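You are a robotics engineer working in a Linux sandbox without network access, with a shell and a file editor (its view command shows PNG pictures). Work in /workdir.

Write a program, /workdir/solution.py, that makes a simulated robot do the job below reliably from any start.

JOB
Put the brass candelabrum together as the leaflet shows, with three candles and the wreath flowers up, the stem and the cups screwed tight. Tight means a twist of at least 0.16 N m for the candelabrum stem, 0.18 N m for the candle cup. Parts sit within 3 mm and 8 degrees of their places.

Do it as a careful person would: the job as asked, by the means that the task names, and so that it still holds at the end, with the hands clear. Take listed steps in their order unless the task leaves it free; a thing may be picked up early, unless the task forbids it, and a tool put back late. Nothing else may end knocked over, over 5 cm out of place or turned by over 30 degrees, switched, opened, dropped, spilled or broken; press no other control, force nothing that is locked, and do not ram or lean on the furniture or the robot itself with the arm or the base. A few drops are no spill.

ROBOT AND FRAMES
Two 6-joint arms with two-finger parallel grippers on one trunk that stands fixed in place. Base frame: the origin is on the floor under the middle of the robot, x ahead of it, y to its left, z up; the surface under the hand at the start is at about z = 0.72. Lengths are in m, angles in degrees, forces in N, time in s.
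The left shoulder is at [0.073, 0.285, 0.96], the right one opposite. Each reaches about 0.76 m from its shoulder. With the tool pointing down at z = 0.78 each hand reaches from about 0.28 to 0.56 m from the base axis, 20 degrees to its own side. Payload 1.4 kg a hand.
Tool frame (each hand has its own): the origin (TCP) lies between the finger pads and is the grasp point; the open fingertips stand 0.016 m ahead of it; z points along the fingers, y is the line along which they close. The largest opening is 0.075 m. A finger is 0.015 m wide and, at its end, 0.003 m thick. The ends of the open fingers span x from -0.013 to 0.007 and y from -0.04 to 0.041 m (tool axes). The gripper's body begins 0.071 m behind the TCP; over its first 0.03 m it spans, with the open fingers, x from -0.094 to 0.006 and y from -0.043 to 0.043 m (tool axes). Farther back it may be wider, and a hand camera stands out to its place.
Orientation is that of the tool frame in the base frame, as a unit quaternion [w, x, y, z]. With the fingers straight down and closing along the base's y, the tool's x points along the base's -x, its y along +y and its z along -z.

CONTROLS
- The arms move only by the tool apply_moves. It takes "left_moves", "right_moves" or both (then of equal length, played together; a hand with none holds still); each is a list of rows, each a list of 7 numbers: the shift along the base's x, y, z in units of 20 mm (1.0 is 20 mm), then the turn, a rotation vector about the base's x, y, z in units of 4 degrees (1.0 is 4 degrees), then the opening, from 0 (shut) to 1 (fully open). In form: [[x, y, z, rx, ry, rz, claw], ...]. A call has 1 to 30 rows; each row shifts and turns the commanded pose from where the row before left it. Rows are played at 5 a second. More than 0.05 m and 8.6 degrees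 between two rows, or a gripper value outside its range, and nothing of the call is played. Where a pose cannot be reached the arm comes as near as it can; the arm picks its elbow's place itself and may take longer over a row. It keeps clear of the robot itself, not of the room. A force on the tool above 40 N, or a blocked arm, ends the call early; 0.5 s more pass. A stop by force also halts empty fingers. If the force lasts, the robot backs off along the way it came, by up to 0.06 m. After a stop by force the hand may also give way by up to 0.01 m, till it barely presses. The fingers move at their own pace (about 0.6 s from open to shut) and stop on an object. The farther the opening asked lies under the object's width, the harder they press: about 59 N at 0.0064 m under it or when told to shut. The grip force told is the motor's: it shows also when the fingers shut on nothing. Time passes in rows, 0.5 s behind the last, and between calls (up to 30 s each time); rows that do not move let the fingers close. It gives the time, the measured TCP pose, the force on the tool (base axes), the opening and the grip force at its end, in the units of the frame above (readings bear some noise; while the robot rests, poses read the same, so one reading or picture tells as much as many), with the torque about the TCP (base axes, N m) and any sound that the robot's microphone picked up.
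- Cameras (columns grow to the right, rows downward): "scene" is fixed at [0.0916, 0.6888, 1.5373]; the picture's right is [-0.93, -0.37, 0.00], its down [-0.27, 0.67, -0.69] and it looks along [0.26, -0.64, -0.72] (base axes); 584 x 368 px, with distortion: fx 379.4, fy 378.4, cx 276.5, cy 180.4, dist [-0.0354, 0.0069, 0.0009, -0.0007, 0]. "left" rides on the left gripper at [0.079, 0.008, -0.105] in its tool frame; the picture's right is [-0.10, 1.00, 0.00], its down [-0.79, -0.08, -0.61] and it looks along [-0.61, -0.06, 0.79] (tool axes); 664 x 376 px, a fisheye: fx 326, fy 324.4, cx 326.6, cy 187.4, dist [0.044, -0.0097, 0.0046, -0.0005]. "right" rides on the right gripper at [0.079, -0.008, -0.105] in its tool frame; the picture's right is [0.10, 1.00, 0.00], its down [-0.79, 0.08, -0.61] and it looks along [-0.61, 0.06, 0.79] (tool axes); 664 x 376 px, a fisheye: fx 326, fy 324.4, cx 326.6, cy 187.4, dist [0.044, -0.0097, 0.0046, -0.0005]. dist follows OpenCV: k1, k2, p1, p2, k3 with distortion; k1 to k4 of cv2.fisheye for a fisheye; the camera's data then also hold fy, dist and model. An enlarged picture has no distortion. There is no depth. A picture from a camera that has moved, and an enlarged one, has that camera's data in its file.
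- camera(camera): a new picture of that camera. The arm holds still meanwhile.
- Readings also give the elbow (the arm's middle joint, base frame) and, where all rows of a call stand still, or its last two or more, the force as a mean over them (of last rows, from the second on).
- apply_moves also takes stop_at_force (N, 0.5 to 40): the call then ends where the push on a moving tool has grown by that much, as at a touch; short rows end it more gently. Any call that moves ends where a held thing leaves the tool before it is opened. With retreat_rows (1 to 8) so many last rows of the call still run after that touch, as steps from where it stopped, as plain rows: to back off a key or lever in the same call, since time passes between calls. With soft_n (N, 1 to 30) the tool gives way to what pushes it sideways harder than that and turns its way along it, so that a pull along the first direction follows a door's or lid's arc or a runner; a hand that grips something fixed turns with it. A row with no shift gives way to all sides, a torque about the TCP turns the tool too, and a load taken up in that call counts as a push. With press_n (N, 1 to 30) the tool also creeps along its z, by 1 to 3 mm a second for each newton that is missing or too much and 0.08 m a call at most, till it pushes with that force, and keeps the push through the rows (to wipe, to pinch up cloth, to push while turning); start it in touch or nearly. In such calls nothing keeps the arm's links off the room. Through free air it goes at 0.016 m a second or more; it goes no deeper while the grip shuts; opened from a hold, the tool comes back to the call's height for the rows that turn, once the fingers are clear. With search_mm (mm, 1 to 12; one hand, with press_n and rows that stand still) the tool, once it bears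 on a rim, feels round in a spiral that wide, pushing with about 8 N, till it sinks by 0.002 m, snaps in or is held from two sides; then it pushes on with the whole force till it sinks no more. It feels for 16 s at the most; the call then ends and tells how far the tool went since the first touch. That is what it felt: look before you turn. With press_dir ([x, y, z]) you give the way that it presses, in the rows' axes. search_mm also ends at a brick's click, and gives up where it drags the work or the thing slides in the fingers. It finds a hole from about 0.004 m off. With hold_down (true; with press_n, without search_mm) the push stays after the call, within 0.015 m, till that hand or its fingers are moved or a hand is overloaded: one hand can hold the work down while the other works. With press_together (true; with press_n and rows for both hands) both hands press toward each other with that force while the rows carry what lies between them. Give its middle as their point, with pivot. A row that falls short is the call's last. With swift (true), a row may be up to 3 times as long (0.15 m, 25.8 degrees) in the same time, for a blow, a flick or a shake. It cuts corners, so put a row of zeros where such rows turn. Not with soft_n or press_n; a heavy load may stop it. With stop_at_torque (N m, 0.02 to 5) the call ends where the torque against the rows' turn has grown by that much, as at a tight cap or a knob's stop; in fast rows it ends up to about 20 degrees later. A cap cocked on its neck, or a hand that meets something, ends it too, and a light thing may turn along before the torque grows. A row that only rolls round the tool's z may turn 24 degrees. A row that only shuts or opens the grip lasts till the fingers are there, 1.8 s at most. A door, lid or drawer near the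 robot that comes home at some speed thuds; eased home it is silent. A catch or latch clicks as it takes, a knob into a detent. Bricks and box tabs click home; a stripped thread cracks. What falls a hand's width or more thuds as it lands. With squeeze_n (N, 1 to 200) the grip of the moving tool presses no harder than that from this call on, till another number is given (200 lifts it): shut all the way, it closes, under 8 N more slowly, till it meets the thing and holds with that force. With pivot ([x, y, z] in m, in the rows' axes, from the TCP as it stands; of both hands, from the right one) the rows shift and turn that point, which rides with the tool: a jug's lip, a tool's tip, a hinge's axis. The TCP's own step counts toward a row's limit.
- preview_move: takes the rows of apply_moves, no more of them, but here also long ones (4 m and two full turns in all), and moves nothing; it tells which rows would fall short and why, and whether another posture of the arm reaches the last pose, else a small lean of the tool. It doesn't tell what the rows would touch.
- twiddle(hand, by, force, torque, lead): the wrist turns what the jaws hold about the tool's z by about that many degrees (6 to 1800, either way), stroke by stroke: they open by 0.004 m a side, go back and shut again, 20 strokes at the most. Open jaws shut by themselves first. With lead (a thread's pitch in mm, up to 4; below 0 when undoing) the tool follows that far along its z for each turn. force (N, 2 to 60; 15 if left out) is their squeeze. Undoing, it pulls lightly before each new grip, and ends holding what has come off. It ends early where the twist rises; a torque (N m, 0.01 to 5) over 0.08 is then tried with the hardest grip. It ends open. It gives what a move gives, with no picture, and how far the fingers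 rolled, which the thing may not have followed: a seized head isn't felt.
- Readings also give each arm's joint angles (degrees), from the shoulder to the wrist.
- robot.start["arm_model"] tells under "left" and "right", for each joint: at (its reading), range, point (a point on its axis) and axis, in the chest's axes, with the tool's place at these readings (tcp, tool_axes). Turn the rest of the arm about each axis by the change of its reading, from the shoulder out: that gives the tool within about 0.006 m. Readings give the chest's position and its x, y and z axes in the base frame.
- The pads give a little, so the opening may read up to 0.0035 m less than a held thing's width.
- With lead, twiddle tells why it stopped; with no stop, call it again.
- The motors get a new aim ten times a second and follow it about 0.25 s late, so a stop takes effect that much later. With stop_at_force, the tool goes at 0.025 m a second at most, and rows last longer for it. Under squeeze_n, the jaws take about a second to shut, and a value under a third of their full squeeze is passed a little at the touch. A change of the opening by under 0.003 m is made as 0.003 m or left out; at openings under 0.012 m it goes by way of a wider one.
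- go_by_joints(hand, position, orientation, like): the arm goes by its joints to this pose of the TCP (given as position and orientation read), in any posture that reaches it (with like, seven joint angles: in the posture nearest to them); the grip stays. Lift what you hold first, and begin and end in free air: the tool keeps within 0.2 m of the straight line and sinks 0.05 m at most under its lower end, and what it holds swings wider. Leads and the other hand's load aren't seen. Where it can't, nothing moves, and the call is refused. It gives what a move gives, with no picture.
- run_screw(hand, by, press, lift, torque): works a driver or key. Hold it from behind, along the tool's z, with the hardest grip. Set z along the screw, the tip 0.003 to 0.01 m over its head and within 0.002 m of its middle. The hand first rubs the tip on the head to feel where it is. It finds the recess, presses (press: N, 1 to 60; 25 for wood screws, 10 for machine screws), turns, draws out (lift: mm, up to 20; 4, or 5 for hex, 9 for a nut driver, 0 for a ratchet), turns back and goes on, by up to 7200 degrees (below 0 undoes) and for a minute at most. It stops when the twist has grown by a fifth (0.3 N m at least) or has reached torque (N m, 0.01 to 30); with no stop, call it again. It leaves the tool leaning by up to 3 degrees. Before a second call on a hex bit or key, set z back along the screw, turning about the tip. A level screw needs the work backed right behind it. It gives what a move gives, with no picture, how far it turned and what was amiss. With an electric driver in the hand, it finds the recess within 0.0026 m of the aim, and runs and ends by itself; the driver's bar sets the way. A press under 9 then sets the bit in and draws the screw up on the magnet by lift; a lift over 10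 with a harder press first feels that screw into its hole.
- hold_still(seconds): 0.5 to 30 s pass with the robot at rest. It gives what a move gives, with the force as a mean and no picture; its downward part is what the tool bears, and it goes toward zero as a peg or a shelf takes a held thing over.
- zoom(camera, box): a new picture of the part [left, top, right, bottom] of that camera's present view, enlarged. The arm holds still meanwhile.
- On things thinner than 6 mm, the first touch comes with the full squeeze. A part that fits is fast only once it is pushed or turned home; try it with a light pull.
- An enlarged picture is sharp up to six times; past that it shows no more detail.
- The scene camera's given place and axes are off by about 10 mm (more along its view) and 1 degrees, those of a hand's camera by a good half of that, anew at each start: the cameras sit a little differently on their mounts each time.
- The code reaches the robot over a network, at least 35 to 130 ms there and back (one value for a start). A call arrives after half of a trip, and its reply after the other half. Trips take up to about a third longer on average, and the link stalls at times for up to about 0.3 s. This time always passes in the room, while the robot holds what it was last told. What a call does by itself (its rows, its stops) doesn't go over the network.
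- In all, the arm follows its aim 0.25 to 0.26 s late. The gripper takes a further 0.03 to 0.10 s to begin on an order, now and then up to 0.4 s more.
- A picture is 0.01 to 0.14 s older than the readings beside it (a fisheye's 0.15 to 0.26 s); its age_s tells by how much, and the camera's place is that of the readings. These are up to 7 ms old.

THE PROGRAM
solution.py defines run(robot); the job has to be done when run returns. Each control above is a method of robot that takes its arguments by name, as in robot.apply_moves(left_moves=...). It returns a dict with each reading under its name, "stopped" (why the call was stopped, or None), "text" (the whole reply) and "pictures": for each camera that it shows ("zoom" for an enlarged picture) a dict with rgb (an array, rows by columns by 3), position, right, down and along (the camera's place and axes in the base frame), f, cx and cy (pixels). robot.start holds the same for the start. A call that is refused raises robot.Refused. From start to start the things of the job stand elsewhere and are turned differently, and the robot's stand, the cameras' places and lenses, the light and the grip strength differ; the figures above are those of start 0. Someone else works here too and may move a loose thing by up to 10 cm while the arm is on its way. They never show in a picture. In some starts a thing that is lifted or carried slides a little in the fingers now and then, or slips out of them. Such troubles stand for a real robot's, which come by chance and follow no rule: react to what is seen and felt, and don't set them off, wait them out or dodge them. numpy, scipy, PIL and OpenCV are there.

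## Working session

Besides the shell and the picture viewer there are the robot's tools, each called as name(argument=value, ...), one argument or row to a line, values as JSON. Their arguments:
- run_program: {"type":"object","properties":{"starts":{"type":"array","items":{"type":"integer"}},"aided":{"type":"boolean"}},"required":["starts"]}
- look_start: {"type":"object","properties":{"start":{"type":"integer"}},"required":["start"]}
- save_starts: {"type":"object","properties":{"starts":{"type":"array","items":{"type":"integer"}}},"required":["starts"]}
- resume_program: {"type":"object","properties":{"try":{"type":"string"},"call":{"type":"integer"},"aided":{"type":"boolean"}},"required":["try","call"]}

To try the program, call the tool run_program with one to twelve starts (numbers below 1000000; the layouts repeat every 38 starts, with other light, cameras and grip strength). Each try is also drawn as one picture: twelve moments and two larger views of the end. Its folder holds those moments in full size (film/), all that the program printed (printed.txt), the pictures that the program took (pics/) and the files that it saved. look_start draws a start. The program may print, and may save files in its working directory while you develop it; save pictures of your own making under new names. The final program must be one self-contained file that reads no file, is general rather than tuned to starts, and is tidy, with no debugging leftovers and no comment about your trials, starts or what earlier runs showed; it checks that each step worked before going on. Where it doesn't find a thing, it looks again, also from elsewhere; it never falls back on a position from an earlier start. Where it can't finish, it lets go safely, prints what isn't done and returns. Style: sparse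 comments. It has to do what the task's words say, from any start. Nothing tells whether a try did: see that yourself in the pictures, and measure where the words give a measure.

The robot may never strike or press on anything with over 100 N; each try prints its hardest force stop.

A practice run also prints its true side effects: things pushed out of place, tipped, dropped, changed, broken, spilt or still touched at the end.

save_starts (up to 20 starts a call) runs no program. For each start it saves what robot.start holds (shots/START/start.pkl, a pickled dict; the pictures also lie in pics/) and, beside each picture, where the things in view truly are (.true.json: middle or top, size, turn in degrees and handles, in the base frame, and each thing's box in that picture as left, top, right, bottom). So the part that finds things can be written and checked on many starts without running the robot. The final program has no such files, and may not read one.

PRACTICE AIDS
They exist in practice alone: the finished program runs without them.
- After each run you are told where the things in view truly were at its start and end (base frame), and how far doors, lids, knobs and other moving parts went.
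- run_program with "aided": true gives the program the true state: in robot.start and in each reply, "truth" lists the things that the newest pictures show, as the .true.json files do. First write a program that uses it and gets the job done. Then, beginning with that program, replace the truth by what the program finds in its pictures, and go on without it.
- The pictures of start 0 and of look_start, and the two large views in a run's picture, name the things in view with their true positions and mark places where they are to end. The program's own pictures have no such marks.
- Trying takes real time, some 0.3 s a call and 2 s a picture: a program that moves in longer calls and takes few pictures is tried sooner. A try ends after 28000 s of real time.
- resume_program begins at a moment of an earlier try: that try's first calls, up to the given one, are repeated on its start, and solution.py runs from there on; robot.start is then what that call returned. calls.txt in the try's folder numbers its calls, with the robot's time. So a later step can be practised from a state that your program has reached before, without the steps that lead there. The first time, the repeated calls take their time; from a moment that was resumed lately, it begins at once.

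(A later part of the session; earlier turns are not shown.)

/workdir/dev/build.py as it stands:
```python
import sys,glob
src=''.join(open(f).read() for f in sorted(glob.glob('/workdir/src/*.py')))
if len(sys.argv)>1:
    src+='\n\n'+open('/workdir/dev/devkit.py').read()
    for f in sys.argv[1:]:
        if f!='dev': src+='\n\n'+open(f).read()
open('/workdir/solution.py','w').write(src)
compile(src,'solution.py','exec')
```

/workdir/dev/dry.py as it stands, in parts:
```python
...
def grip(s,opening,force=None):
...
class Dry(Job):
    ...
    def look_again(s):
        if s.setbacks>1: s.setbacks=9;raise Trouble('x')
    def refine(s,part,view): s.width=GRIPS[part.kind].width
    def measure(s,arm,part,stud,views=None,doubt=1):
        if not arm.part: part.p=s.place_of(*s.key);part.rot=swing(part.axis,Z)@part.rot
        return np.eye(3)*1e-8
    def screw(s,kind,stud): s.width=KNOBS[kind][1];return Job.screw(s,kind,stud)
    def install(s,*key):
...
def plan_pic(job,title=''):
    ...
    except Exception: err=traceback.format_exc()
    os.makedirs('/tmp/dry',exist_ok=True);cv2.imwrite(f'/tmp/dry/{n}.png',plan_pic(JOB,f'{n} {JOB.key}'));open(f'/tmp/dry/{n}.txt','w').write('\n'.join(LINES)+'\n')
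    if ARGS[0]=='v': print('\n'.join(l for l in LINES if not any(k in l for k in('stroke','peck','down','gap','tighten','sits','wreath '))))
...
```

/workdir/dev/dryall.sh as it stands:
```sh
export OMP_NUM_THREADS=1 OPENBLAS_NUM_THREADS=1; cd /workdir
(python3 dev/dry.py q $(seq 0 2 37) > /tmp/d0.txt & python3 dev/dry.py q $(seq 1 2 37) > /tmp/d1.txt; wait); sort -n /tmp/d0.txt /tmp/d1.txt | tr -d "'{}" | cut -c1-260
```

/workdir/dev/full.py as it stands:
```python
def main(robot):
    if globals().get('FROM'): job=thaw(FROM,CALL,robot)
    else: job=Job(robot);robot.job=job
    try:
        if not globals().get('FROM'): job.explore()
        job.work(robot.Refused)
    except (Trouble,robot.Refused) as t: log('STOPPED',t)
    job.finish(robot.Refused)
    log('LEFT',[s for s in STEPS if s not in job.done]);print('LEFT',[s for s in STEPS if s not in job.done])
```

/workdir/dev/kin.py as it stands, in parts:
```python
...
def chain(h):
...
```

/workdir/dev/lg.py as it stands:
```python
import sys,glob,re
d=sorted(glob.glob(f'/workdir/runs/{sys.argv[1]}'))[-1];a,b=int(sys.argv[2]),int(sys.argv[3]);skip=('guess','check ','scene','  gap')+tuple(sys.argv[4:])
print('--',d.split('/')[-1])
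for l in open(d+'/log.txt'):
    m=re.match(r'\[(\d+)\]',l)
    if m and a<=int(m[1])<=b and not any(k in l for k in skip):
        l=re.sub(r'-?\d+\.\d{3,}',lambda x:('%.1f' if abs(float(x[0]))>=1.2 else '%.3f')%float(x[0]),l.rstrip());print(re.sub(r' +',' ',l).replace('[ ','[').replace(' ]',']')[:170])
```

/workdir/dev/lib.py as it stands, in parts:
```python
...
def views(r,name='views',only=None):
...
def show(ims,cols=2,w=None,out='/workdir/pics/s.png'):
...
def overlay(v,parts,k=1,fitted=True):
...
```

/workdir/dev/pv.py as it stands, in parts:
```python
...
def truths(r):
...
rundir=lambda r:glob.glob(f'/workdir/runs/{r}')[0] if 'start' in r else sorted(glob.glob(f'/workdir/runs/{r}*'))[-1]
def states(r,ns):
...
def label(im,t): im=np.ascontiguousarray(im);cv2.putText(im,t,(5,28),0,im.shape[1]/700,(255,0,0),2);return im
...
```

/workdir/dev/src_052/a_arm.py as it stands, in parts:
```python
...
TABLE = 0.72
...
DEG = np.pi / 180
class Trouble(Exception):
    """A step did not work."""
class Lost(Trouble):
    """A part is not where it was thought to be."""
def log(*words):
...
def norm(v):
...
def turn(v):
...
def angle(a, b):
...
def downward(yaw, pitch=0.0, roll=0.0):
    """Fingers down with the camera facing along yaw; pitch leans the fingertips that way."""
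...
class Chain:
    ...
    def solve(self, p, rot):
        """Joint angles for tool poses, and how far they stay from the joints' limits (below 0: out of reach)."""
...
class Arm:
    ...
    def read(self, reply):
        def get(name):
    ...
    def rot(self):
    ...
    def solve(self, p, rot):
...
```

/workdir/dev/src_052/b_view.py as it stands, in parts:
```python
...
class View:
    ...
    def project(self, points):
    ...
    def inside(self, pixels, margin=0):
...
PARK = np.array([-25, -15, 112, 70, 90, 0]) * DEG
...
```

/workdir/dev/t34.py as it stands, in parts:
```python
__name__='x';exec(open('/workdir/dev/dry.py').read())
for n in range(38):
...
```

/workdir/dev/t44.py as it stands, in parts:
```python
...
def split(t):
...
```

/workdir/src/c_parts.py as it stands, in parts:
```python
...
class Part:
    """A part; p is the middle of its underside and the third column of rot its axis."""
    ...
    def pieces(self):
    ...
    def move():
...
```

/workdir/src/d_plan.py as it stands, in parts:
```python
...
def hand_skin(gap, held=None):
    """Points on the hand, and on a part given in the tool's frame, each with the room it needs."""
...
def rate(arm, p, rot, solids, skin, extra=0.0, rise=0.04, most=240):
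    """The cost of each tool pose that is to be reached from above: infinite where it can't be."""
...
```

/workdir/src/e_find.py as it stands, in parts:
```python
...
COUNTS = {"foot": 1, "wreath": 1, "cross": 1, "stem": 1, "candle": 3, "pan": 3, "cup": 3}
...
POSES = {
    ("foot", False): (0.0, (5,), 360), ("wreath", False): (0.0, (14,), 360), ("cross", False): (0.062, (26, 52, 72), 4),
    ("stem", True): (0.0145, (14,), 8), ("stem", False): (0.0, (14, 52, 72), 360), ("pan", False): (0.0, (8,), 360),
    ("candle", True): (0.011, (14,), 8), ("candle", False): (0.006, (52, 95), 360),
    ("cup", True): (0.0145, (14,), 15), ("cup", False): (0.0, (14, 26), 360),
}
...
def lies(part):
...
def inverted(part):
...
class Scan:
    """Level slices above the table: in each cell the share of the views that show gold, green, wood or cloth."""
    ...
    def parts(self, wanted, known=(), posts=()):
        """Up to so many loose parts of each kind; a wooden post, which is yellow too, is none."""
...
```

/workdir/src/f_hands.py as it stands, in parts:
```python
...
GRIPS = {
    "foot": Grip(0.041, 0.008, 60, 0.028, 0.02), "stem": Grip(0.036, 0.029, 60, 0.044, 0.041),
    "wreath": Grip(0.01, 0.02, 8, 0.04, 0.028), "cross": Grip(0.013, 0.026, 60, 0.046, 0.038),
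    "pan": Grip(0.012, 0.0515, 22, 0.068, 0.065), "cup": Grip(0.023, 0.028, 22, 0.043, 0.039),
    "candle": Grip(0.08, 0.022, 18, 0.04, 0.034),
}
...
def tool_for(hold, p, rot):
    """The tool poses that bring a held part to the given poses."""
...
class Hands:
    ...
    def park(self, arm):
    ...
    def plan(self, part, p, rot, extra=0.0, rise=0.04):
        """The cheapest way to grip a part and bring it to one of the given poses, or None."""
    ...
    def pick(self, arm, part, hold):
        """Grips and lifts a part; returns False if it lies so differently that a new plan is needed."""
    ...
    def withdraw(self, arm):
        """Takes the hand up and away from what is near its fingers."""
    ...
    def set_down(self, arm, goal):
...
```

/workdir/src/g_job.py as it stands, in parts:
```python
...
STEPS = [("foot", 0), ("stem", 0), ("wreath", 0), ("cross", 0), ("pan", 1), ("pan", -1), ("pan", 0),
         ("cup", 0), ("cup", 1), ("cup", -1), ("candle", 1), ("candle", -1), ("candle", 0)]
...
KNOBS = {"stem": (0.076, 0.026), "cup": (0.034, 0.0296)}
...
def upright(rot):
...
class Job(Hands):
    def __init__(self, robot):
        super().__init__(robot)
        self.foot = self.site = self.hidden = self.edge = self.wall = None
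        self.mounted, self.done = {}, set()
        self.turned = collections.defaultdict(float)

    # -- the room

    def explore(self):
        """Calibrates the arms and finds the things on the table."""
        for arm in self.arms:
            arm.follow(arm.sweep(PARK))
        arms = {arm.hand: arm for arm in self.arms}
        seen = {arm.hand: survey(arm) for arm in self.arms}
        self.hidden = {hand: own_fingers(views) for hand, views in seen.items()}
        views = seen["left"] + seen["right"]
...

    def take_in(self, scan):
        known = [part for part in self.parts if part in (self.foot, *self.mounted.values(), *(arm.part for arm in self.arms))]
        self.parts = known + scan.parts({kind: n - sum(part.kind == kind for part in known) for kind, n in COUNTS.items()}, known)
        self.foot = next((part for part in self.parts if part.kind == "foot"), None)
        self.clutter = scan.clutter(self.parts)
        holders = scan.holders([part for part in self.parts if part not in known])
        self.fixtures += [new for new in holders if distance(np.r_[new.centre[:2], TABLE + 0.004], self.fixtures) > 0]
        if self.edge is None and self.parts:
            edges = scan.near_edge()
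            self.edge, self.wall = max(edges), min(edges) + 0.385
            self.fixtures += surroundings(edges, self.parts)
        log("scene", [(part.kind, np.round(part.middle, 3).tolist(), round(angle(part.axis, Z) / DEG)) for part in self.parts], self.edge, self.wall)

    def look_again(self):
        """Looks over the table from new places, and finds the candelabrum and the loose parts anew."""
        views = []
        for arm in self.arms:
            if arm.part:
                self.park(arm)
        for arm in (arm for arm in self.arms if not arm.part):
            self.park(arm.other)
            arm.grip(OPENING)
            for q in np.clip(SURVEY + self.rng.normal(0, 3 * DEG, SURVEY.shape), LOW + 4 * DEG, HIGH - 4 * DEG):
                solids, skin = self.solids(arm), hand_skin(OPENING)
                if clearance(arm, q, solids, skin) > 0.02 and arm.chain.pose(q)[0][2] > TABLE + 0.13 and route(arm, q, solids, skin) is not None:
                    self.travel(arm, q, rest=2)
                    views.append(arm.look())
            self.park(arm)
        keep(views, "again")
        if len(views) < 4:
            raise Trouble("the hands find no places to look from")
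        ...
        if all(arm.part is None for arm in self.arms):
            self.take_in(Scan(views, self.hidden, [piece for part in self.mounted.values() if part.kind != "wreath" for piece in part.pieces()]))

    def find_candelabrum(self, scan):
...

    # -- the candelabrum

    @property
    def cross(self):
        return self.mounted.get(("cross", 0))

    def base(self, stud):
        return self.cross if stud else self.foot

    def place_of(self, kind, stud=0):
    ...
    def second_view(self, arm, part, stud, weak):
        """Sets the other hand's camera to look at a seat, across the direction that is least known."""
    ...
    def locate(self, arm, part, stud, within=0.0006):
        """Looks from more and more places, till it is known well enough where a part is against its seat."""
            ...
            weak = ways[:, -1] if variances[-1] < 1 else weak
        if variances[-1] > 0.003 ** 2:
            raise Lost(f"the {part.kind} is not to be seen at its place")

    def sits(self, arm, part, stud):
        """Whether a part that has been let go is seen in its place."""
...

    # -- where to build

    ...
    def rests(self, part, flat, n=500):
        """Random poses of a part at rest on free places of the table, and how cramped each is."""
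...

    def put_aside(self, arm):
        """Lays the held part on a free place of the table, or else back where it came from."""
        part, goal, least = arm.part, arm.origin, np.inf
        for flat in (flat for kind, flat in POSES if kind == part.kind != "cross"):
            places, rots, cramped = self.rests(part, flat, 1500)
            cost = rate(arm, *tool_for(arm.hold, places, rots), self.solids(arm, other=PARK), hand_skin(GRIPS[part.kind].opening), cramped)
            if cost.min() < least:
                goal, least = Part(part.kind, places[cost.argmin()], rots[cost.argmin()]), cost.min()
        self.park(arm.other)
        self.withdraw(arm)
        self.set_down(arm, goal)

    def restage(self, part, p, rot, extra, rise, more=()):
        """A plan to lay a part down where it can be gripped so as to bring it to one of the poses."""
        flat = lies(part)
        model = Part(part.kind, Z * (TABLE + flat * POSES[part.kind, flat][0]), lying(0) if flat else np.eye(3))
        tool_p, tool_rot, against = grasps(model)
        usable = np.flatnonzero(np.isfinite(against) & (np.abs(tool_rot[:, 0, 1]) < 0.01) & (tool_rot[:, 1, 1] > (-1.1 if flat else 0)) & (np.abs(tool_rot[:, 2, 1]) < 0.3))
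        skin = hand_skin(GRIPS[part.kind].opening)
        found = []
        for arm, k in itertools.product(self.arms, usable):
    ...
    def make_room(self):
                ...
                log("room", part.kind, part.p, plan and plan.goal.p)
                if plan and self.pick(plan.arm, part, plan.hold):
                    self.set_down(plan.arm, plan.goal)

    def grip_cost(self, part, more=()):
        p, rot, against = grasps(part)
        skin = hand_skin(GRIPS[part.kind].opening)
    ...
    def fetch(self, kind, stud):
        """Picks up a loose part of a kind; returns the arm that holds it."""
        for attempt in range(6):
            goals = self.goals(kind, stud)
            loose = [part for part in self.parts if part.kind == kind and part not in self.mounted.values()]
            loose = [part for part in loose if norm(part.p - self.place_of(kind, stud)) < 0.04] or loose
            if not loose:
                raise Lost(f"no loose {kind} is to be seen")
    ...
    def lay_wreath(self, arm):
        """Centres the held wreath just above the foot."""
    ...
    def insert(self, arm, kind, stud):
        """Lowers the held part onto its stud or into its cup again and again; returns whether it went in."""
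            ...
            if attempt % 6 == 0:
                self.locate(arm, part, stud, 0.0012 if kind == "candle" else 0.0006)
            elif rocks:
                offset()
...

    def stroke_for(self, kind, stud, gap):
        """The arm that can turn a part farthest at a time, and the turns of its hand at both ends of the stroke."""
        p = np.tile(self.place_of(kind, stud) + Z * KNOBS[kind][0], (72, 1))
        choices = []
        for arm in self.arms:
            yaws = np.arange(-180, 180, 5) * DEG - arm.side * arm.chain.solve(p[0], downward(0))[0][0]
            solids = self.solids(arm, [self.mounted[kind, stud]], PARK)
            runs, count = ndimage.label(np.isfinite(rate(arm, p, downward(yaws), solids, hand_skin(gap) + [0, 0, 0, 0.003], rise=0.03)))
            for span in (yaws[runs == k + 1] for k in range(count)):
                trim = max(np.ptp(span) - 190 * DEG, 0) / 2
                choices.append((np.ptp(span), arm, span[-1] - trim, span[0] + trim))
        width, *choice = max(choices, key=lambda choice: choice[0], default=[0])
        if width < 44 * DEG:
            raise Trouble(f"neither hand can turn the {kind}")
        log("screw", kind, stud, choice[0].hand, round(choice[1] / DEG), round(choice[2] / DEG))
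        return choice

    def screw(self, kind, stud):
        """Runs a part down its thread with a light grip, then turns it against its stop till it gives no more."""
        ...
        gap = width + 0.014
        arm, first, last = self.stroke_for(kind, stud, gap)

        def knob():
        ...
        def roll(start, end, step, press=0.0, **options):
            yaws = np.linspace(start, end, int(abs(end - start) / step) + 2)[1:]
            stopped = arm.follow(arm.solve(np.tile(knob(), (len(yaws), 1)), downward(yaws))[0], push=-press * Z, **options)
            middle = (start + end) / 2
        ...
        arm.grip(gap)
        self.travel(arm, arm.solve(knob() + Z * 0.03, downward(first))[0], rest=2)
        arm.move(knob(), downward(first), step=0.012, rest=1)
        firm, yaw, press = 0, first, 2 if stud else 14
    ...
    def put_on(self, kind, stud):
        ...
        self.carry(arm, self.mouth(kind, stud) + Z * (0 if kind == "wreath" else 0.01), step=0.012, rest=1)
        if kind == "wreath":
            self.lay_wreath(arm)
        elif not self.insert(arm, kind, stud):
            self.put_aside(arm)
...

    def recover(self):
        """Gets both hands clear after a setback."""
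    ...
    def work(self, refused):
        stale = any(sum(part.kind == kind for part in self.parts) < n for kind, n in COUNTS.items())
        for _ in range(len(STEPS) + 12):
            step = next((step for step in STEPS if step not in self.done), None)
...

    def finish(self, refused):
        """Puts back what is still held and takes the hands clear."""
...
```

```bash
cd /workdir && cat > dev/t50.py <<'EOF'
import sys;ARGS=sys.argv[1:];sys.argv=['']
__name__='x';exec(open('dev/pv.py').read())
import re
for r in ARGS:
    T=truths(r);L=open(rundir(r)+'/log.txt').read()
    done={m[2]+m[3]:int(m[1]) for m in re.finditer(r"\[(\d+)\] == done \('(\w+)', (-?\d)\)",L)}
    print(r,done);last=None
    for n,ts in T.items():
        if n<done['stem0']: continue
        g=lambda k:[t for t in ts if k in t['name'] and 'stand' not in t['name']]
        f,s,c=g('foot'),g('stem'),g('branch')+g('cross')
        if not(f and s): continue
        row=[round((s[0]['yaw']-f[0]['yaw'])%360)]
        cups=sorted([t for t in g('cup') if t['centre'][2]>.82 and norm(np.array(t['centre'][:2])-f[0]['centre'][:2])<.1],key=lambda t:t['centre'][1])
        for t in cups:
            centre=norm(np.array(t['centre'][:2])-f[0]['centre'][:2])<.03
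            if c and t['centre'][2]<(.8585 if centre else .8345): row.append(('c' if centre else 'o')+str(round((t['yaw']-(s if centre else c)[0]['yaw'])%360)))
        row.append('foot %d'%f[0]['yaw']);row.append('cross-stem %d'%((c[0]['yaw']-s[0]['yaw'])%360) if c and n>done.get('cup0',999) else '')
        if row!=last: print('  ',n,*row)
        last=row
EOF
python3 dev/t50.py 052_start2 052_start3 052_start10
```

```text
052_start2 {'foot0': 60, 'stem0': 143, 'wreath0': 172, 'cross0': 202, 'pan1': 228, 'pan-1': 260, 'pan0': 318, 'cup0': 436, 'cup1': 518, 'cup-1': 612, 'candle1': 642, 'candle-1': 667, 'candle0': 693}
   147 3 foot 35 
   439 3 c256 foot 35 cross-stem 233
   467 3 c257 foot 34 cross-stem 233
   521 3 o343 c257 foot 34 cross-stem 233
   616 3 o343 c257 o129 foot 34 cross-stem 233
   687 3 o343 c257 o130 foot 34 cross-stem 233
052_start3 {'foot0': 75, 'stem0': 178, 'wreath0': 213, 'cross0': 240, 'pan1': 273, 'pan-1': 320, 'pan0': 347, 'cup0': 430, 'cup1': 500, 'cup-1': 561, 'candle1': 589, 'candle-1': 617, 'candle0': 657}
   182 189 foot 102 
   434 189 c267 foot 102 cross-stem 5
   450 190 c267 foot 102 cross-stem 4
   503 189 o356 c267 foot 102 cross-stem 5
   565 189 o356 c267 o281 foot 102 cross-stem 5
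052_start10 {'foot0': 74, 'stem0': 164, 'wreath0': 190, 'cross0': 221, 'pan1': 254, 'pan-1': 354, 'pan0': 390, 'cup0': 467, 'cup1': 530, 'cup-1': 636, 'candle1': 666, 'candle-1': 695, 'candle0': 727}
   167 170 foot -58 
   471 170 c105 foot -58 cross-stem 195
   533 170 o291 c105 foot -58 cross-stem 195
   580 171 o292 c105 foot -58 cross-stem 194
   640 170 o292 c105 o277 foot -58 cross-stem 195
```

```bash
cd /workdir && cat > /tmp/ed3.py <<'EOF'
import sys;sys.path.insert(0,'dev');from ed import *
G='g_job'
sub(G,'''    # -- the room
''','''    @property
    def step(self):
        return next((step for step in STEPS if step not in self.done), None)

    # -- the room
''')
cut(G,'    def take_in(self, scan):','        self.foot = next(','''    def take_in(self, scan, perched=None):
        known = [part for part in self.parts if part in (self.foot, perched, *self.mounted.values())]
        wanted = {kind: n - sum(part.kind == kind for part in known) for kind, n in COUNTS.items()}
        self.parts = known + scan.parts(wanted, known, [solid for solid in self.fixtures if solid.round])
''')
sub(G,'''            self.take_in(Scan(views, self.hidden, [piece for part in self.mounted.values() if part.kind != "wreath" for piece in part.pieces()]))
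''','''            perched = self.perched(*self.step) if self.site and self.step else None
            screens = [piece for part in self.mounted.values() if part.kind != "wreath" for piece in part.pieces()]
            self.take_in(Scan(views, self.hidden, screens), perched)

    def perched(self, kind, stud):
        """The part that was last known over this seat, if it has stayed there; it counts as put on if it sits."""
        for part in self.loose(kind):
            if norm((part.p - self.place_of(kind, stud))[:2]) < 0.02:
                part.p, part.rot = self.place_of(kind, stud), upright(part.rot)
                with contextlib.suppress(Lost):
                    if self.sits(self.viewer(part, stud), part, stud):
                        self.mounted[kind, stud] = part
                    return part
        return None

    def loose(self, kind):
        return [part for part in self.parts if part.kind == kind and part not in self.mounted.values()]
''')
sub(G,'''        if variances[-1] > 0.003 ** 2:
            raise Lost(f"the {part.kind} is not to be seen at its place")
''','''        if variances[-1] > 0.003 ** 2:
            raise Lost(f"the {part.kind} is not to be seen at its place")
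        return views
''')
cut(G,'    def sits(self','    # -- where to build','''    def viewer(self, part, stud):
        """Sets the nearer hand to look at a seat, and returns it."""
        arm = min(self.arms, key=lambda arm: norm(arm.chain.points[0] - part.p))
        self.second_view(arm.other, part, stud, np.zeros(3))
        return arm

    def sits(self, arm, part, stud, views=None):
        """Whether a part that has been let go is seen in its place, or on its thread."""
        def home():
            off = part.p - self.place_of(part.kind, stud)
            log("  sits", part.kind, off * 1e3, round(angle(part.axis, Z) / DEG, 1))
            return (norm(off[:2]) < (0.002 if part.kind == "wreath" else 0.003) and off[2] < (0.006 if part.kind in KNOBS else 0.003)
                    and angle(part.axis, self.base(stud).axis) < 7 * DEG)

        if np.trace(self.measure(arm, part, stud, views)) < 0.001 ** 2 and home():
            return True
        self.locate(arm, part, stud, 0.0008)
        return home()

    def confirm(self, arm, kind, stud, views=None):
        """Checks that a part is still in its place; if not, its step is to be done again."""
        part = self.mounted.pop((kind, stud))
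        self.done.remove((kind, stud))
        if not self.sits(arm, part, stud, views):
            raise Lost(f"the {kind} has left its place")
        self.mounted[kind, stud] = part
        self.done.add((kind, stud))

''')
cut(G,'    def put_aside(self','    def restage(','''    def put_aside(self, arm):
        """Lays the held part back where it came from, or else on a free place of the table."""
        part, origin = arm.part, arm.origin
        choices = [(origin.p[None], origin.rot[None], [9 if part.kind == "candle" or origin.p[2] > TABLE + 0.03 else -2])]
        choices += [self.rests(part, flat, 1500) for kind, flat in POSES if kind == part.kind != "cross"]
        places, rots, extra = (np.concatenate(a) for a in zip(*choices))
        k = rate(arm, *tool_for(arm.hold, places, rots), self.solids(arm, other=PARK), hand_skin(GRIPS[part.kind].opening), extra).argmin()
        self.park(arm.other)
        self.withdraw(arm)
        self.set_down(arm, Part(part.kind, places[k], rots[k]))

    def overturn(self, part):
        """A plan to stand an upside-down part on its edge, so that it falls over the right way."""
        places, rots, cramped = self.rests(part, False, 3000)
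        lean = self.rng.uniform(62, 88, len(rots)) * DEG
        rots = rots @ turn(np.outer(lean, Y)) @ self.rng.permutation(rots)
        places[:, 2] -= (rots[:, 2] @ np.vstack(part.shape).T).min(1)
        return self.plan(part, places, rots, cramped + lean)

''')
sub(G,'''        flat = lies(part)
        model =''','''        if inverted(part):
            return self.overturn(part)
        flat = lies(part)
        model =''')
sub(G,'''                if plan and self.pick(plan.arm, part, plan.hold):
                    self.set_down(plan.arm, plan.goal)

    def grip_cost''','''                if plan and not inverted(part) and self.pick(plan.arm, part, plan.hold):
                    self.set_down(plan.arm, plan.goal)

    def grip_cost''')
sub(G,'''            loose = [part for part in self.parts if part.kind == kind and part not in self.mounted.values()]
            loose = [part for part in loose if norm(part.p - self.place_of(kind, stud)) < 0.04] or loose
''','''            loose = [part for part in self.loose(kind) if norm(part.p - self.place_of(kind, stud)) < 0.04] or self.loose(kind)
''')
sub(G,'''                self.set_down(plan.arm, plan.goal)
        raise Trouble(f"the {kind} could not''','''                self.set_down(plan.arm, plan.goal)
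                if inverted(plan.arm.origin):
                    self.look_again()
        raise Trouble(f"the {kind} could not''')
sub(G,'for attempt in range(6):\n            goals','for attempt in range(8):\n            goals')
sub(G,'''                self.locate(arm, part, stud, 0.0012 if kind == "candle" else 0.0006)
''','''                views = self.locate(arm, part, stud, 0.0012 if kind == "candle" else 0.0006)
                if kind == "cup":
                    self.confirm(arm, "pan", stud, views)
''')
cut(G,'    def stroke_for(','    def screw(','''    def stroke_for(self, kind, stud, gap):
        """The arm and the lean of its hand that turn a part farthest at a time, and both ends of the stroke."""
        p = np.tile(self.place_of(kind, stud) + Z * KNOBS[kind][0], (72, 1))
        skin = hand_skin(gap) + [0, 0, 0, 0.003]
        choices = []
        for arm, lean in itertools.product(self.arms, np.array([0, 10, 20]) * DEG):
            yaws = np.arange(-180, 180, 5) * DEG - arm.side * arm.chain.solve(p[0], downward(0))[0][0]
            solids = self.solids(arm, [self.mounted[kind, stud]], PARK)
            runs, count = ndimage.label(np.isfinite(rate(arm, p, downward(yaws, lean), solids, skin, rise=0.03)))
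            for span in (yaws[runs == k + 1] for k in range(count)):
                trim = max(np.ptp(span) - 190 * DEG, 0) / 2
                if np.ptp(span) > 44 * DEG:
                    choices.append((np.ptp(span) - 1.8 * trim - 4 * lean, arm, lean, span[-1] - trim, span[0] + trim))
        if not choices:
            raise Trouble(f"neither hand can turn the {kind}")
        return max(choices, key=lambda choice: choice[0])[1:]

''')
sub(G,'''        arm, first, last = self.stroke_for(kind, stud, gap)
''','''        arm, lean, first, last = self.stroke_for(kind, stud, gap)
        log("screw", kind, stud, arm.hand, round(first / DEG), round(last / DEG), round(lean / DEG))
''')
sub(G,'(len(yaws), 1)), downward(yaws))[0]','(len(yaws), 1)), downward(yaws, lean))[0]')
sub(G,'''downward(first))[0], rest=2)
        arm.move(knob(), downward(first), step''','''downward(first, lean))[0], rest=2)
        arm.move(knob(), downward(first, lean), step''')
sub(G,'''        if kind == "wreath":
            self.lay_wreath(arm)
''','''        if kind in ("pan", "cup"):
            arm.grip(0, 60)
        if kind == "wreath":
            self.lay_wreath(arm)
''')
cut(G,'        for _ in range(len(STEPS) + 12):','    def finish(','''        for _ in range(len(STEPS) + 16):
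            try:
                for arm in self.arms:
                    if arm.part and (arm.part.kind != self.step[0] or self.setbacks > 1):
                        self.put_aside(arm)
                if stale:
                    self.look_again()
                stale, step = False, self.step
                if self.foot is None:
                    raise Lost("the foot is not to be seen")
                if step is None:
                    return self.inspect()
                self.install(*step)
                self.done.add(step)
                self.setbacks = 0
                log("== done", step)
            except (Trouble, refused) as trouble:
                log("!! setback", self.step, trouble)
                stale, self.setbacks = True, self.setbacks + 1
                if self.setbacks > 4:
                    raise
                self.recover()

''')
sub(G,'''    def recover(self):''','''    def inspect(self):
        for stud in (1, -1, 0):
            self.confirm(self.viewer(self.mounted["candle", stud], stud), "candle", stud)

    def recover(self):''')
sub('/workdir/dev/dry.py','def refine(s,part,view)','def refine(s,arm,part)')
sub('/workdir/dev/dry.py',"if not arm.part: part.p=s.place_of(*s.key)","if arm.part is not part: part.p=s.place_of(part.kind,stud)")
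EOF
python3 /tmp/ed3.py && time bash dev/dryall.sh
```

```text
Still running in the background as job /tmp/bash_jobs.1000/96ebdb10d79e (pid 3993).
```

```bash
cd /workdir && cat /tmp/bash_jobs.1000/96ebdb10d79e/stdout | cut -c1-200; cat /tmp/bash_jobs.1000/96ebdb10d79e/stderr; grep -h "^screw" /tmp/dry/*.txt | awk '{print $5-$6,$7}' | sort | uniq -c; grep "^screw" /tmp/dry/*.txt | awk '$7>0{print $1,$2,$3,$7}' | tr '\n' ' ' | sed 's#/tmp/dry/##g'
```

```text
0 done 13 51 s rows: 5316, calls: 425 moved [ 0.43 -0.04] restage [cup] room [pan, cup] watch 15 [] 
1 done 13 49 s rows: 5408, calls: 425 moved [ 0.34 -0.03] restage [stem, cup] room [pan] watch 15 [] 
2 done 13 42 s rows: 5230, calls: 399  [ 0.33 -0.06] restage [cup] room [pan] watch 15 [] 
3 done 13 29 s rows: 5170, calls: 400 moved [0.38 0.02] restage [] room [pan] watch 15 [] 
4 done 13 36 s rows: 5154, calls: 410 moved [0.35 0.  ] restage [] room [pan, cup] watch 15 [] 
5 done 13 75 s rows: 5674, calls: 437 moved [ 0.39 -0.02] restage [stem, cup, cup] room [cup] watch 15 [] 
6 done 13 32 s rows: 5185, calls: 412 moved [0.45 0.03] restage [] room [pan, cup] watch 15 [] 
7 done 13 37 s rows: 5432, calls: 425 moved [ 0.35 -0.07] restage [cup] room [pan, pan] watch 15 [] 
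8 done 13 35 s rows: 5079, calls: 388  [ 0.33 -0.02] restage [] room [cup] watch 15 [] 
9 done 13 33 s rows: 5288, calls: 412 moved [ 0.36 -0.02] restage [cup] room [cup] watch 15 [] 
10 done 13 22 s rows: 5409, calls: 425 moved [ 0.35 -0.05] restage [cup] room [pan, pan] watch 15 [] 
11 done 13 17 s rows: 5250, calls: 413 moved [0.37 0.  ] restage [] room [pan, pan] watch 15 [] 
12 done 13 35 s rows: 5400, calls: 423  [ 0.38 -0.03] restage [stem, cup] room [pan, cup] watch 15 [] 
13 done 13 27 s rows: 5317, calls: 436 moved [0.43 0.  ] restage [stem] room [pan, pan, cup] watch 15 [] 
14 done 13 58 s rows: 5507, calls: 450 moved [0.37 0.  ] restage [cup] room [pan, pan, cup, cup] watch 15 [] 
15 done 13 41 s rows: 5329, calls: 424 moved [0.36 0.04] restage [stem, cup] room [pan] watch 15 [] 
16 done 13 53 s rows: 5383, calls: 434 moved [0.33 0.06] restage [cup] room [pan, cup, cup] watch 15 [] 
17 done 13 46 s rows: 5391, calls: 425 moved [ 0.38 -0.06] restage [] room [pan, cup, cup] watch 15 [] 
18 done 13 54 s rows: 5302, calls: 423 moved [ 0.33 -0.08] restage [cup, cup] room [cup] watch 15 [] 
19 done 13 42 s rows: 5267, calls: 411 moved [ 0.32 -0.1 ] restage [cup] room [cup] watch 15 [] 
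20 done 13 58 s rows: 5596, calls: 438 moved [ 0.34 -0.03] restage [cup, cup] room [pan, cup] watch 15 [] 
21 done 13 54 s rows: 5588, calls: 452 moved [0.44 0.09] restage [stem] room [pan, cup, cup, cup] watch 15 [] 
22 done 13 25 s rows: 5293, calls: 424 moved [0.34 0.08] restage [cup] room [pan, cup] watch 15 [] 
23 done 13 38 s rows: 5234, calls: 412 moved [ 0.35 -0.03] restage [cup, cup] room [] watch 15 [] 
24 done 13 20 s rows: 5239, calls: 411 moved [0.32 0.06] restage [cup] room [pan] watch 15 [] 
25 done 13 19 s rows: 5126, calls: 399 moved [ 0.35 -0.03] restage [cup] room [] watch 15 [] 
26 done 13 38 s rows: 5327, calls: 411 moved [ 0.33 -0.05] restage [cup] room [cup] watch 15 [] 
27 done 13 24 s rows: 5346, calls: 423 moved [0.36 0.05] restage [] room [pan, pan, cup] watch 15 [] 
28 done 13 36 s rows: 5194, calls: 399 moved [ 0.47 -0.06] restage [] room [cup] watch 15 [] 
29 done 13 43 s rows: 5178, calls: 412 moved [0.36 0.01] restage [cup] room [cup] watch 15 [] 
30 done 13 43 s rows: 5319, calls: 422 moved [ 0.35 -0.01] restage [] room [pan, cup, cup] watch 15 [] 
31 done 13 34 s rows: 5225, calls: 411 moved [0.33 0.04] restage [cup] room [pan] watch 15 [] 
32 done 13 35 s rows: 5141, calls: 399  [ 0.37 -0.05] restage [cup] room [cup] watch 15 [] 
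33 done 13 26 s rows: 5054, calls: 386  [ 0.36 -0.02] restage [cup] room [] watch 15 [] 
34 done 13 32 s rows: 5088, calls: 399  [0.33 0.08] restage [cup] room [cup] watch 15 [] 
35 done 13 41 s rows: 5469, calls: 437 moved [ 0.32 -0.05] restage [cup] room [pan, cup, pan] watch 15 [] 
36 done 13 26 s rows: 5096, calls: 401 moved [0.35 0.09] restage [] room [cup] watch 15 [] 
37 done 13 37 s rows: 5391, calls: 436 moved [0.41 0.03] restage [cup] room [pan, pan, cup] watch 15 [] 

real	12m11.497s
user	23m38.599s
sys	0m9.298s
    143 190 0
      9 190 10
0.txt:screw cup 0 10 13.txt:screw stem 0 10 13.txt:screw cup 0 10 28.txt:screw stem 0 10 28.txt:screw cup 0 10 28.txt:screw cup 1 10 28.txt:screw cup -1 10 6.txt:screw stem 0 10 6.txt:screw cup 0 10 
```

```bash
cd /workdir && python3 dev/lg.py 052_start8 395 415 | cut -c1-160; echo "FROM='052_start8';CALL=403" > /tmp/r.py; python3 dev/build.py dev/jkit.py dev/full.py /tmp/r.py
```

```text
-- 052_start8
[397] tighten True 12.9 0.028 [0.02 -0.04 -0.1] [-2.1 0.5 -0.4]
[401] tighten True 5.0 0.028 [-0.01 0.05 0.04] [0.1 0.5 -0.1]
[403] == done ('cup', 0)
[403] plan cup 1 [np.float64(1.73), np.float64(2.25)] left [0.331 -0.107 0.821] [0. 0. 1.]
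[407] refine cup 0.32 [0.888 -0.101 0.178]
[407] !! setback ('cup', 1) the cup is not where it was
```

resume_program(
  try="052_start8",
  call=403,
  aided=true,
)

```text
start 8: the program ran to its end; ended at 1552 s after 306 calls; force stops 0; side effects: none; picture: runs/057_start8/film.png
truly, at the start (base frame, m): candelabrum foot middle [0.33, -0.024, 0.738], turned -77.0 degrees; box wreath middle [0.344, 0.234, 0.73], turned 128.0 degrees; cross arm middle [0.462, 0.414, 0.771], turned 10.0 degrees; drip pan middle [0.284, -0.148, 0.726], turned 169.0 degrees; table candle middle [0.495, -0.18, 0.783], turned -87.0 degrees; drip pan middle [0.411, -0.271, 0.728], turned 8.0 degrees; table candle middle [0.499, -0.255, 0.783], turned -87.0 degrees; drip pan middle [0.456, -0.413, 0.726], turned -121.0 degrees; table candle middle [0.503, -0.33, 0.783], turned -87.0 degrees; candelabrum stem middle [0.504, 0.297, 0.734], turned -44.0 degrees; candle cup middle [0.445, 0.06, 0.734], turned -81.0 degrees; candle cup middle [0.511, -0.075, 0.734], turned -119.0 degrees; candle cup middle [0.448, -0.009, 0.734], turned -172.0 degrees; drip pan board middle [0.365, -0.261, 0.731], turned -91.0 degrees; candle block middle [0.499, -0.255, 0.733], turned -87.0 degrees; branch stand middle [0.462, 0.414, 0.759], turned -80.0 degrees
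truly, at the end (base frame, m): candelabrum foot middle [0.331, -0.024, 0.738], turned -77.0 degrees; box wreath middle [0.331, -0.024, 0.736], turned 136.0 degrees; cross arm middle [0.331, -0.024, 0.806], turned -83.0 degrees; drip pan middle [0.319, 0.063, 0.819], turned -60.0 degrees; table candle middle [0.495, -0.18, 0.783], turned -87.0 degrees; drip pan middle [0.33, -0.023, 0.843], turned 60.0 degrees; table candle middle [0.499, -0.255, 0.783], turned -87.0 degrees; drip pan middle [0.482, -0.124, 0.726], turned -107.0 degrees; table candle middle [0.503, -0.33, 0.783], turned -87.0 degrees; candelabrum stem middle [0.331, -0.024, 0.796], turned 52.0 degrees; candle cup middle [0.331, -0.024, 0.858], turned 36.0 degrees; candle cup middle [0.534, -0.028, 0.735], turned 54.0 degrees; candle cup middle [0.445, 0.152, 0.735], turned -119.0 degrees; grooved post middle [0.37, 0.57, 0.784], turned 0.0 degrees; fork middle [0.195, -0.601, 0.766], turned 0.0 degrees; drip pan board middle [0.365, -0.261, 0.731], turned -91.0 degrees
LEFT [('pan', 1), ('cup', 1), ('cup', -1), ('candle', 1), ('candle', -1), ('candle', 0)]
```

```bash
cd /workdir && python3 dev/lg.py 057_start8 400 720 guess check watch | cut -c1-230
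```

```text
-- 057_start8
[403] plan cup 1 [np.float64(1.73), np.float64(2.25)] left [0.331 -0.107 0.821] [0. 0. 1.]
[407] poses [0.33] [(array([0.34, 0.94, 0.]), np.float64(0.72))]
[412] poses [0.61 0.31] [(array([0.47, 0.88, -0.]), np.float64(0.719)), (array([-0.66, -0.72, 0.21]), np.float64(0.718))]
[412] refine cup 3 0.61 [5.0 -2.3 -1.133] [0.47 0.88 -0.]
[415] pick cup left [0.366 -1.9 3.1] tilt 45.0 [-0.016 0. 0.024]
[425] measure cup 2 [0.95 0.83 0.54] 2.6 sd [1.6 0.8 0.7] hold [1.9 0.2 0.8] [-0.1 -1.6 -0.1] base [-0.1 -0.2 0.7] [0.1 -0.7 1.1]
[428] measure cup 3 [0.77 0.84 0.47] 3.4 sd [1.2 0.5 0.6] hold [0.3 0. -0.1] [-0.2 1. -0.2] base [-0.5 0.6 -0.1] [0. -0.3 -0.4]
[430] measure cup 4 [0.83 0.78 0.52] 4.2 sd [0.4 0.4 0.3] hold [-0.5 0.2 0.9] [-0.3 -0.4 -0.3] base [0.8 0.8 -1.4] [-0.3 -0. -0.]
[430] measure pan 4 [0.15 0.78 0.9] 7.8 sd [3. 3. 3.1] hold [12.2 -10. -8.5] [7.8 0.6 7.7] base [-0.4 0.7 -1.] [0.1 -0.1 -0.1]
[433] measure pan 2 [0.1 0.73 0.96] 4.7 sd [3.1 3.1 3.2] hold [-3.3 10.7 1.9] [0.1 -2.1 0.1] base [0.4 0.1 1.4] [-0.2 0.2 0.3]
[435] measure pan 3 [0.11 0.73 0.97] 5.2 sd [3. 3. 3.1] hold [4.9 -3.4 -11.5] [1.6 -1.7 1.5] base [0.1 0.4 -1.8] [-0.1 -0.1 -0.4]
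[437] measure pan 4 [0.03 0.74 0.94] 3.0 sd [3. 3. 3.1] hold [-0.1 3. -2.7] [0.6 0.3 0.6] base [-0.1 0.4 -0.3] [0.1 -0.1 -0.1]
[437] !! setback ('pan', 1) the pan is not to be seen at its place
[506] candelabrum 0.79 [-0.381 1.3 -0.369]
[509] measure pan 2 [0.4 0.92 0.91] 6.9 sd [3.1 3. 3.] hold [-14.4 -5.6 -4.9] [7.6 7.1 -2.7] base [-0.2 0.1 0.3] [0.3 -0.1 -0.2]
[513] measure pan 2 [0.26 0.84 0.94] 3.0 sd [2.3 2.1 1.5] hold [-1.5 -1.7 1.6] [2. -1.1 -2.9] base [0.7 0.1 0.3] [-0. -0.1 -0.]
[516] measure pan 3 [0.17 0.82 0.95] 3.4 sd [2.3 2.2 1.6] hold [-1. -1.1 1.5] [2.3 -1.3 -3.4] base [-0.2 0.6 0.1] [-0.1 0. 0.1]
[519] measure pan 4 [0.15 0.85 0.95] 3.7 sd [2.3 1.6 1.5] hold [-0.9 -0.7 1.9] [1. -0.8 -1.7] base [-0.1 0.6 0.] [-0. -0. 0.]
[519] !! setback ('pan', 1) neither hand can bring a pan to its place
[583] candelabrum 0.74 [-0.024 0.213 0.052]
[583] !! setback ('pan', 1) neither hand can bring a pan to its place
[645] candelabrum 0.76 [0.205 -0.025 -0.685]
[645] !! setback ('pan', 1) neither hand can bring a pan to its place
[707] candelabrum 0.76 [0.581 -0.401 0.593]
[707] !! setback ('pan', 1) neither hand can bring a pan to its place
[707] STOPPED neither hand can bring a pan to its place
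[709] LEFT [('pan', 1), ('cup', 1), ('cup', -1), ('candle', 1), ('candle', -1), ('candle', 0)]
[709] wall {'camera': (111, 103), 'zoom': (17, 28), 'apply_moves': (178, 449)} rows 2118 compute 112
```

```bash
cd /workdir && grep "^\[519\]" runs/057_start8/log.txt | cut -c1-700; cat > /tmp/a.py <<'EOF'
import sys;sys.argv=[''];__name__='x';exec(open('dev/pv.py').read())
j=states('057_start8',[521])[521]
exec('def plan_pic'+open('dev/dry.py').read().split('def plan_pic')[1].split('for n in map')[0])
V=views('057_start8',only=lambda d:d['call'] in(412,506))
pan=j.loose('pan')[0];print(pan.p,pan.axis,j.wall,j.grip_cost(pan))
W=sorted([v for v in V if v.tag=='again'],key=lambda v:norm(v.p-pan.p)+(not v.inside(v.project(pan.p),30)))[:2]
show([plan_pic(j)]+[overlay(v,[pan]) for v in W]+[overlay(v,j.loose('cup')) for v in V if v.tag=='refine'],3,600)
EOF
python3 /tmp/a.py
```

```text
[519]   measure pan 4 [0.15 0.85 0.95] 3.7 sd [2.3 1.6 1.5] hold [-0.9 -0.7  1.9] [ 1.  -0.8 -1.7] base [-0.1  0.6  0. ] [-0. -0.  0.]
[519]    check cup [0.57 0.86] [0.4316 0.1568 0.7345]
[519]   guess cup 0.81 0.86
[519]    check cup [0.94 0.52] [ 0.5225 -0.0223  0.7345]
[519]   guess cup 0.77 0.94
[519]    check pan [0.54 0.75] [ 0.4713 -0.1187  0.7181]
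[519]   guess pan 0.74 0.75
[519]    check candle [0.41] [0.3504 0.5743 0.7837]
[519]   guess candle 0.54 0.41
[519]    check candle [0.33] [0.351  0.6923 0.7835]
[519]   guess candle 0.53 0.33
[519]    check candle [0.81] [ 0.4959 -0.3231  0.7834]
[519]   guess candle 0.52 0.81
[519]    check candle [0.33] [0.3489 0.6368 0.7836]
[519]   guess candle 0.47 0.33
[519]    check candle [0.73] [ 0.4906 -0.2486  0.7835]
[519]   guess candle 0.46 0.73
[519]    check candle [0.88] [ 0.4854 -0.174   0.7835]
[519]   guess candle 0.45 0.88
[519] scene [('foot', [0.319, -0.02, 0.74], 1), ('stem', [0.32, -0.02, 0.798], 1), ('pan', [0.32, -0.02, 0.844], 1), ('pan', [0.307, 0.067, 0.82], 1), ('cross', [0.32, -0.02, 0.829], 1), ('wreath', [0.319, -0.02, 0.739], 1), ('cup', [0.321, -0.02, 0.86], 1), ('cup', [0.432, 0.157, 0.735], 90), ('cup', [0.522, -0.022, 0.735], 90), ('pan', [0.471, -0.119, 0.718], 1), ('candle', [0.496, -0.323, 0.783], 0), ('candle', [0.491, -0.249, 0.784], 0), ('candle', [0.485, -0.174, 0.783], 0)] 0.21200000000000008 0.5890000000000001
[519] !! setback ('pan', 1) neither hand can bring a pan to its place
[ 0.4713 -0.1186  0.7129] [-0.0055 -0.0183  0.9998] 0.5890000000000001 inf
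```

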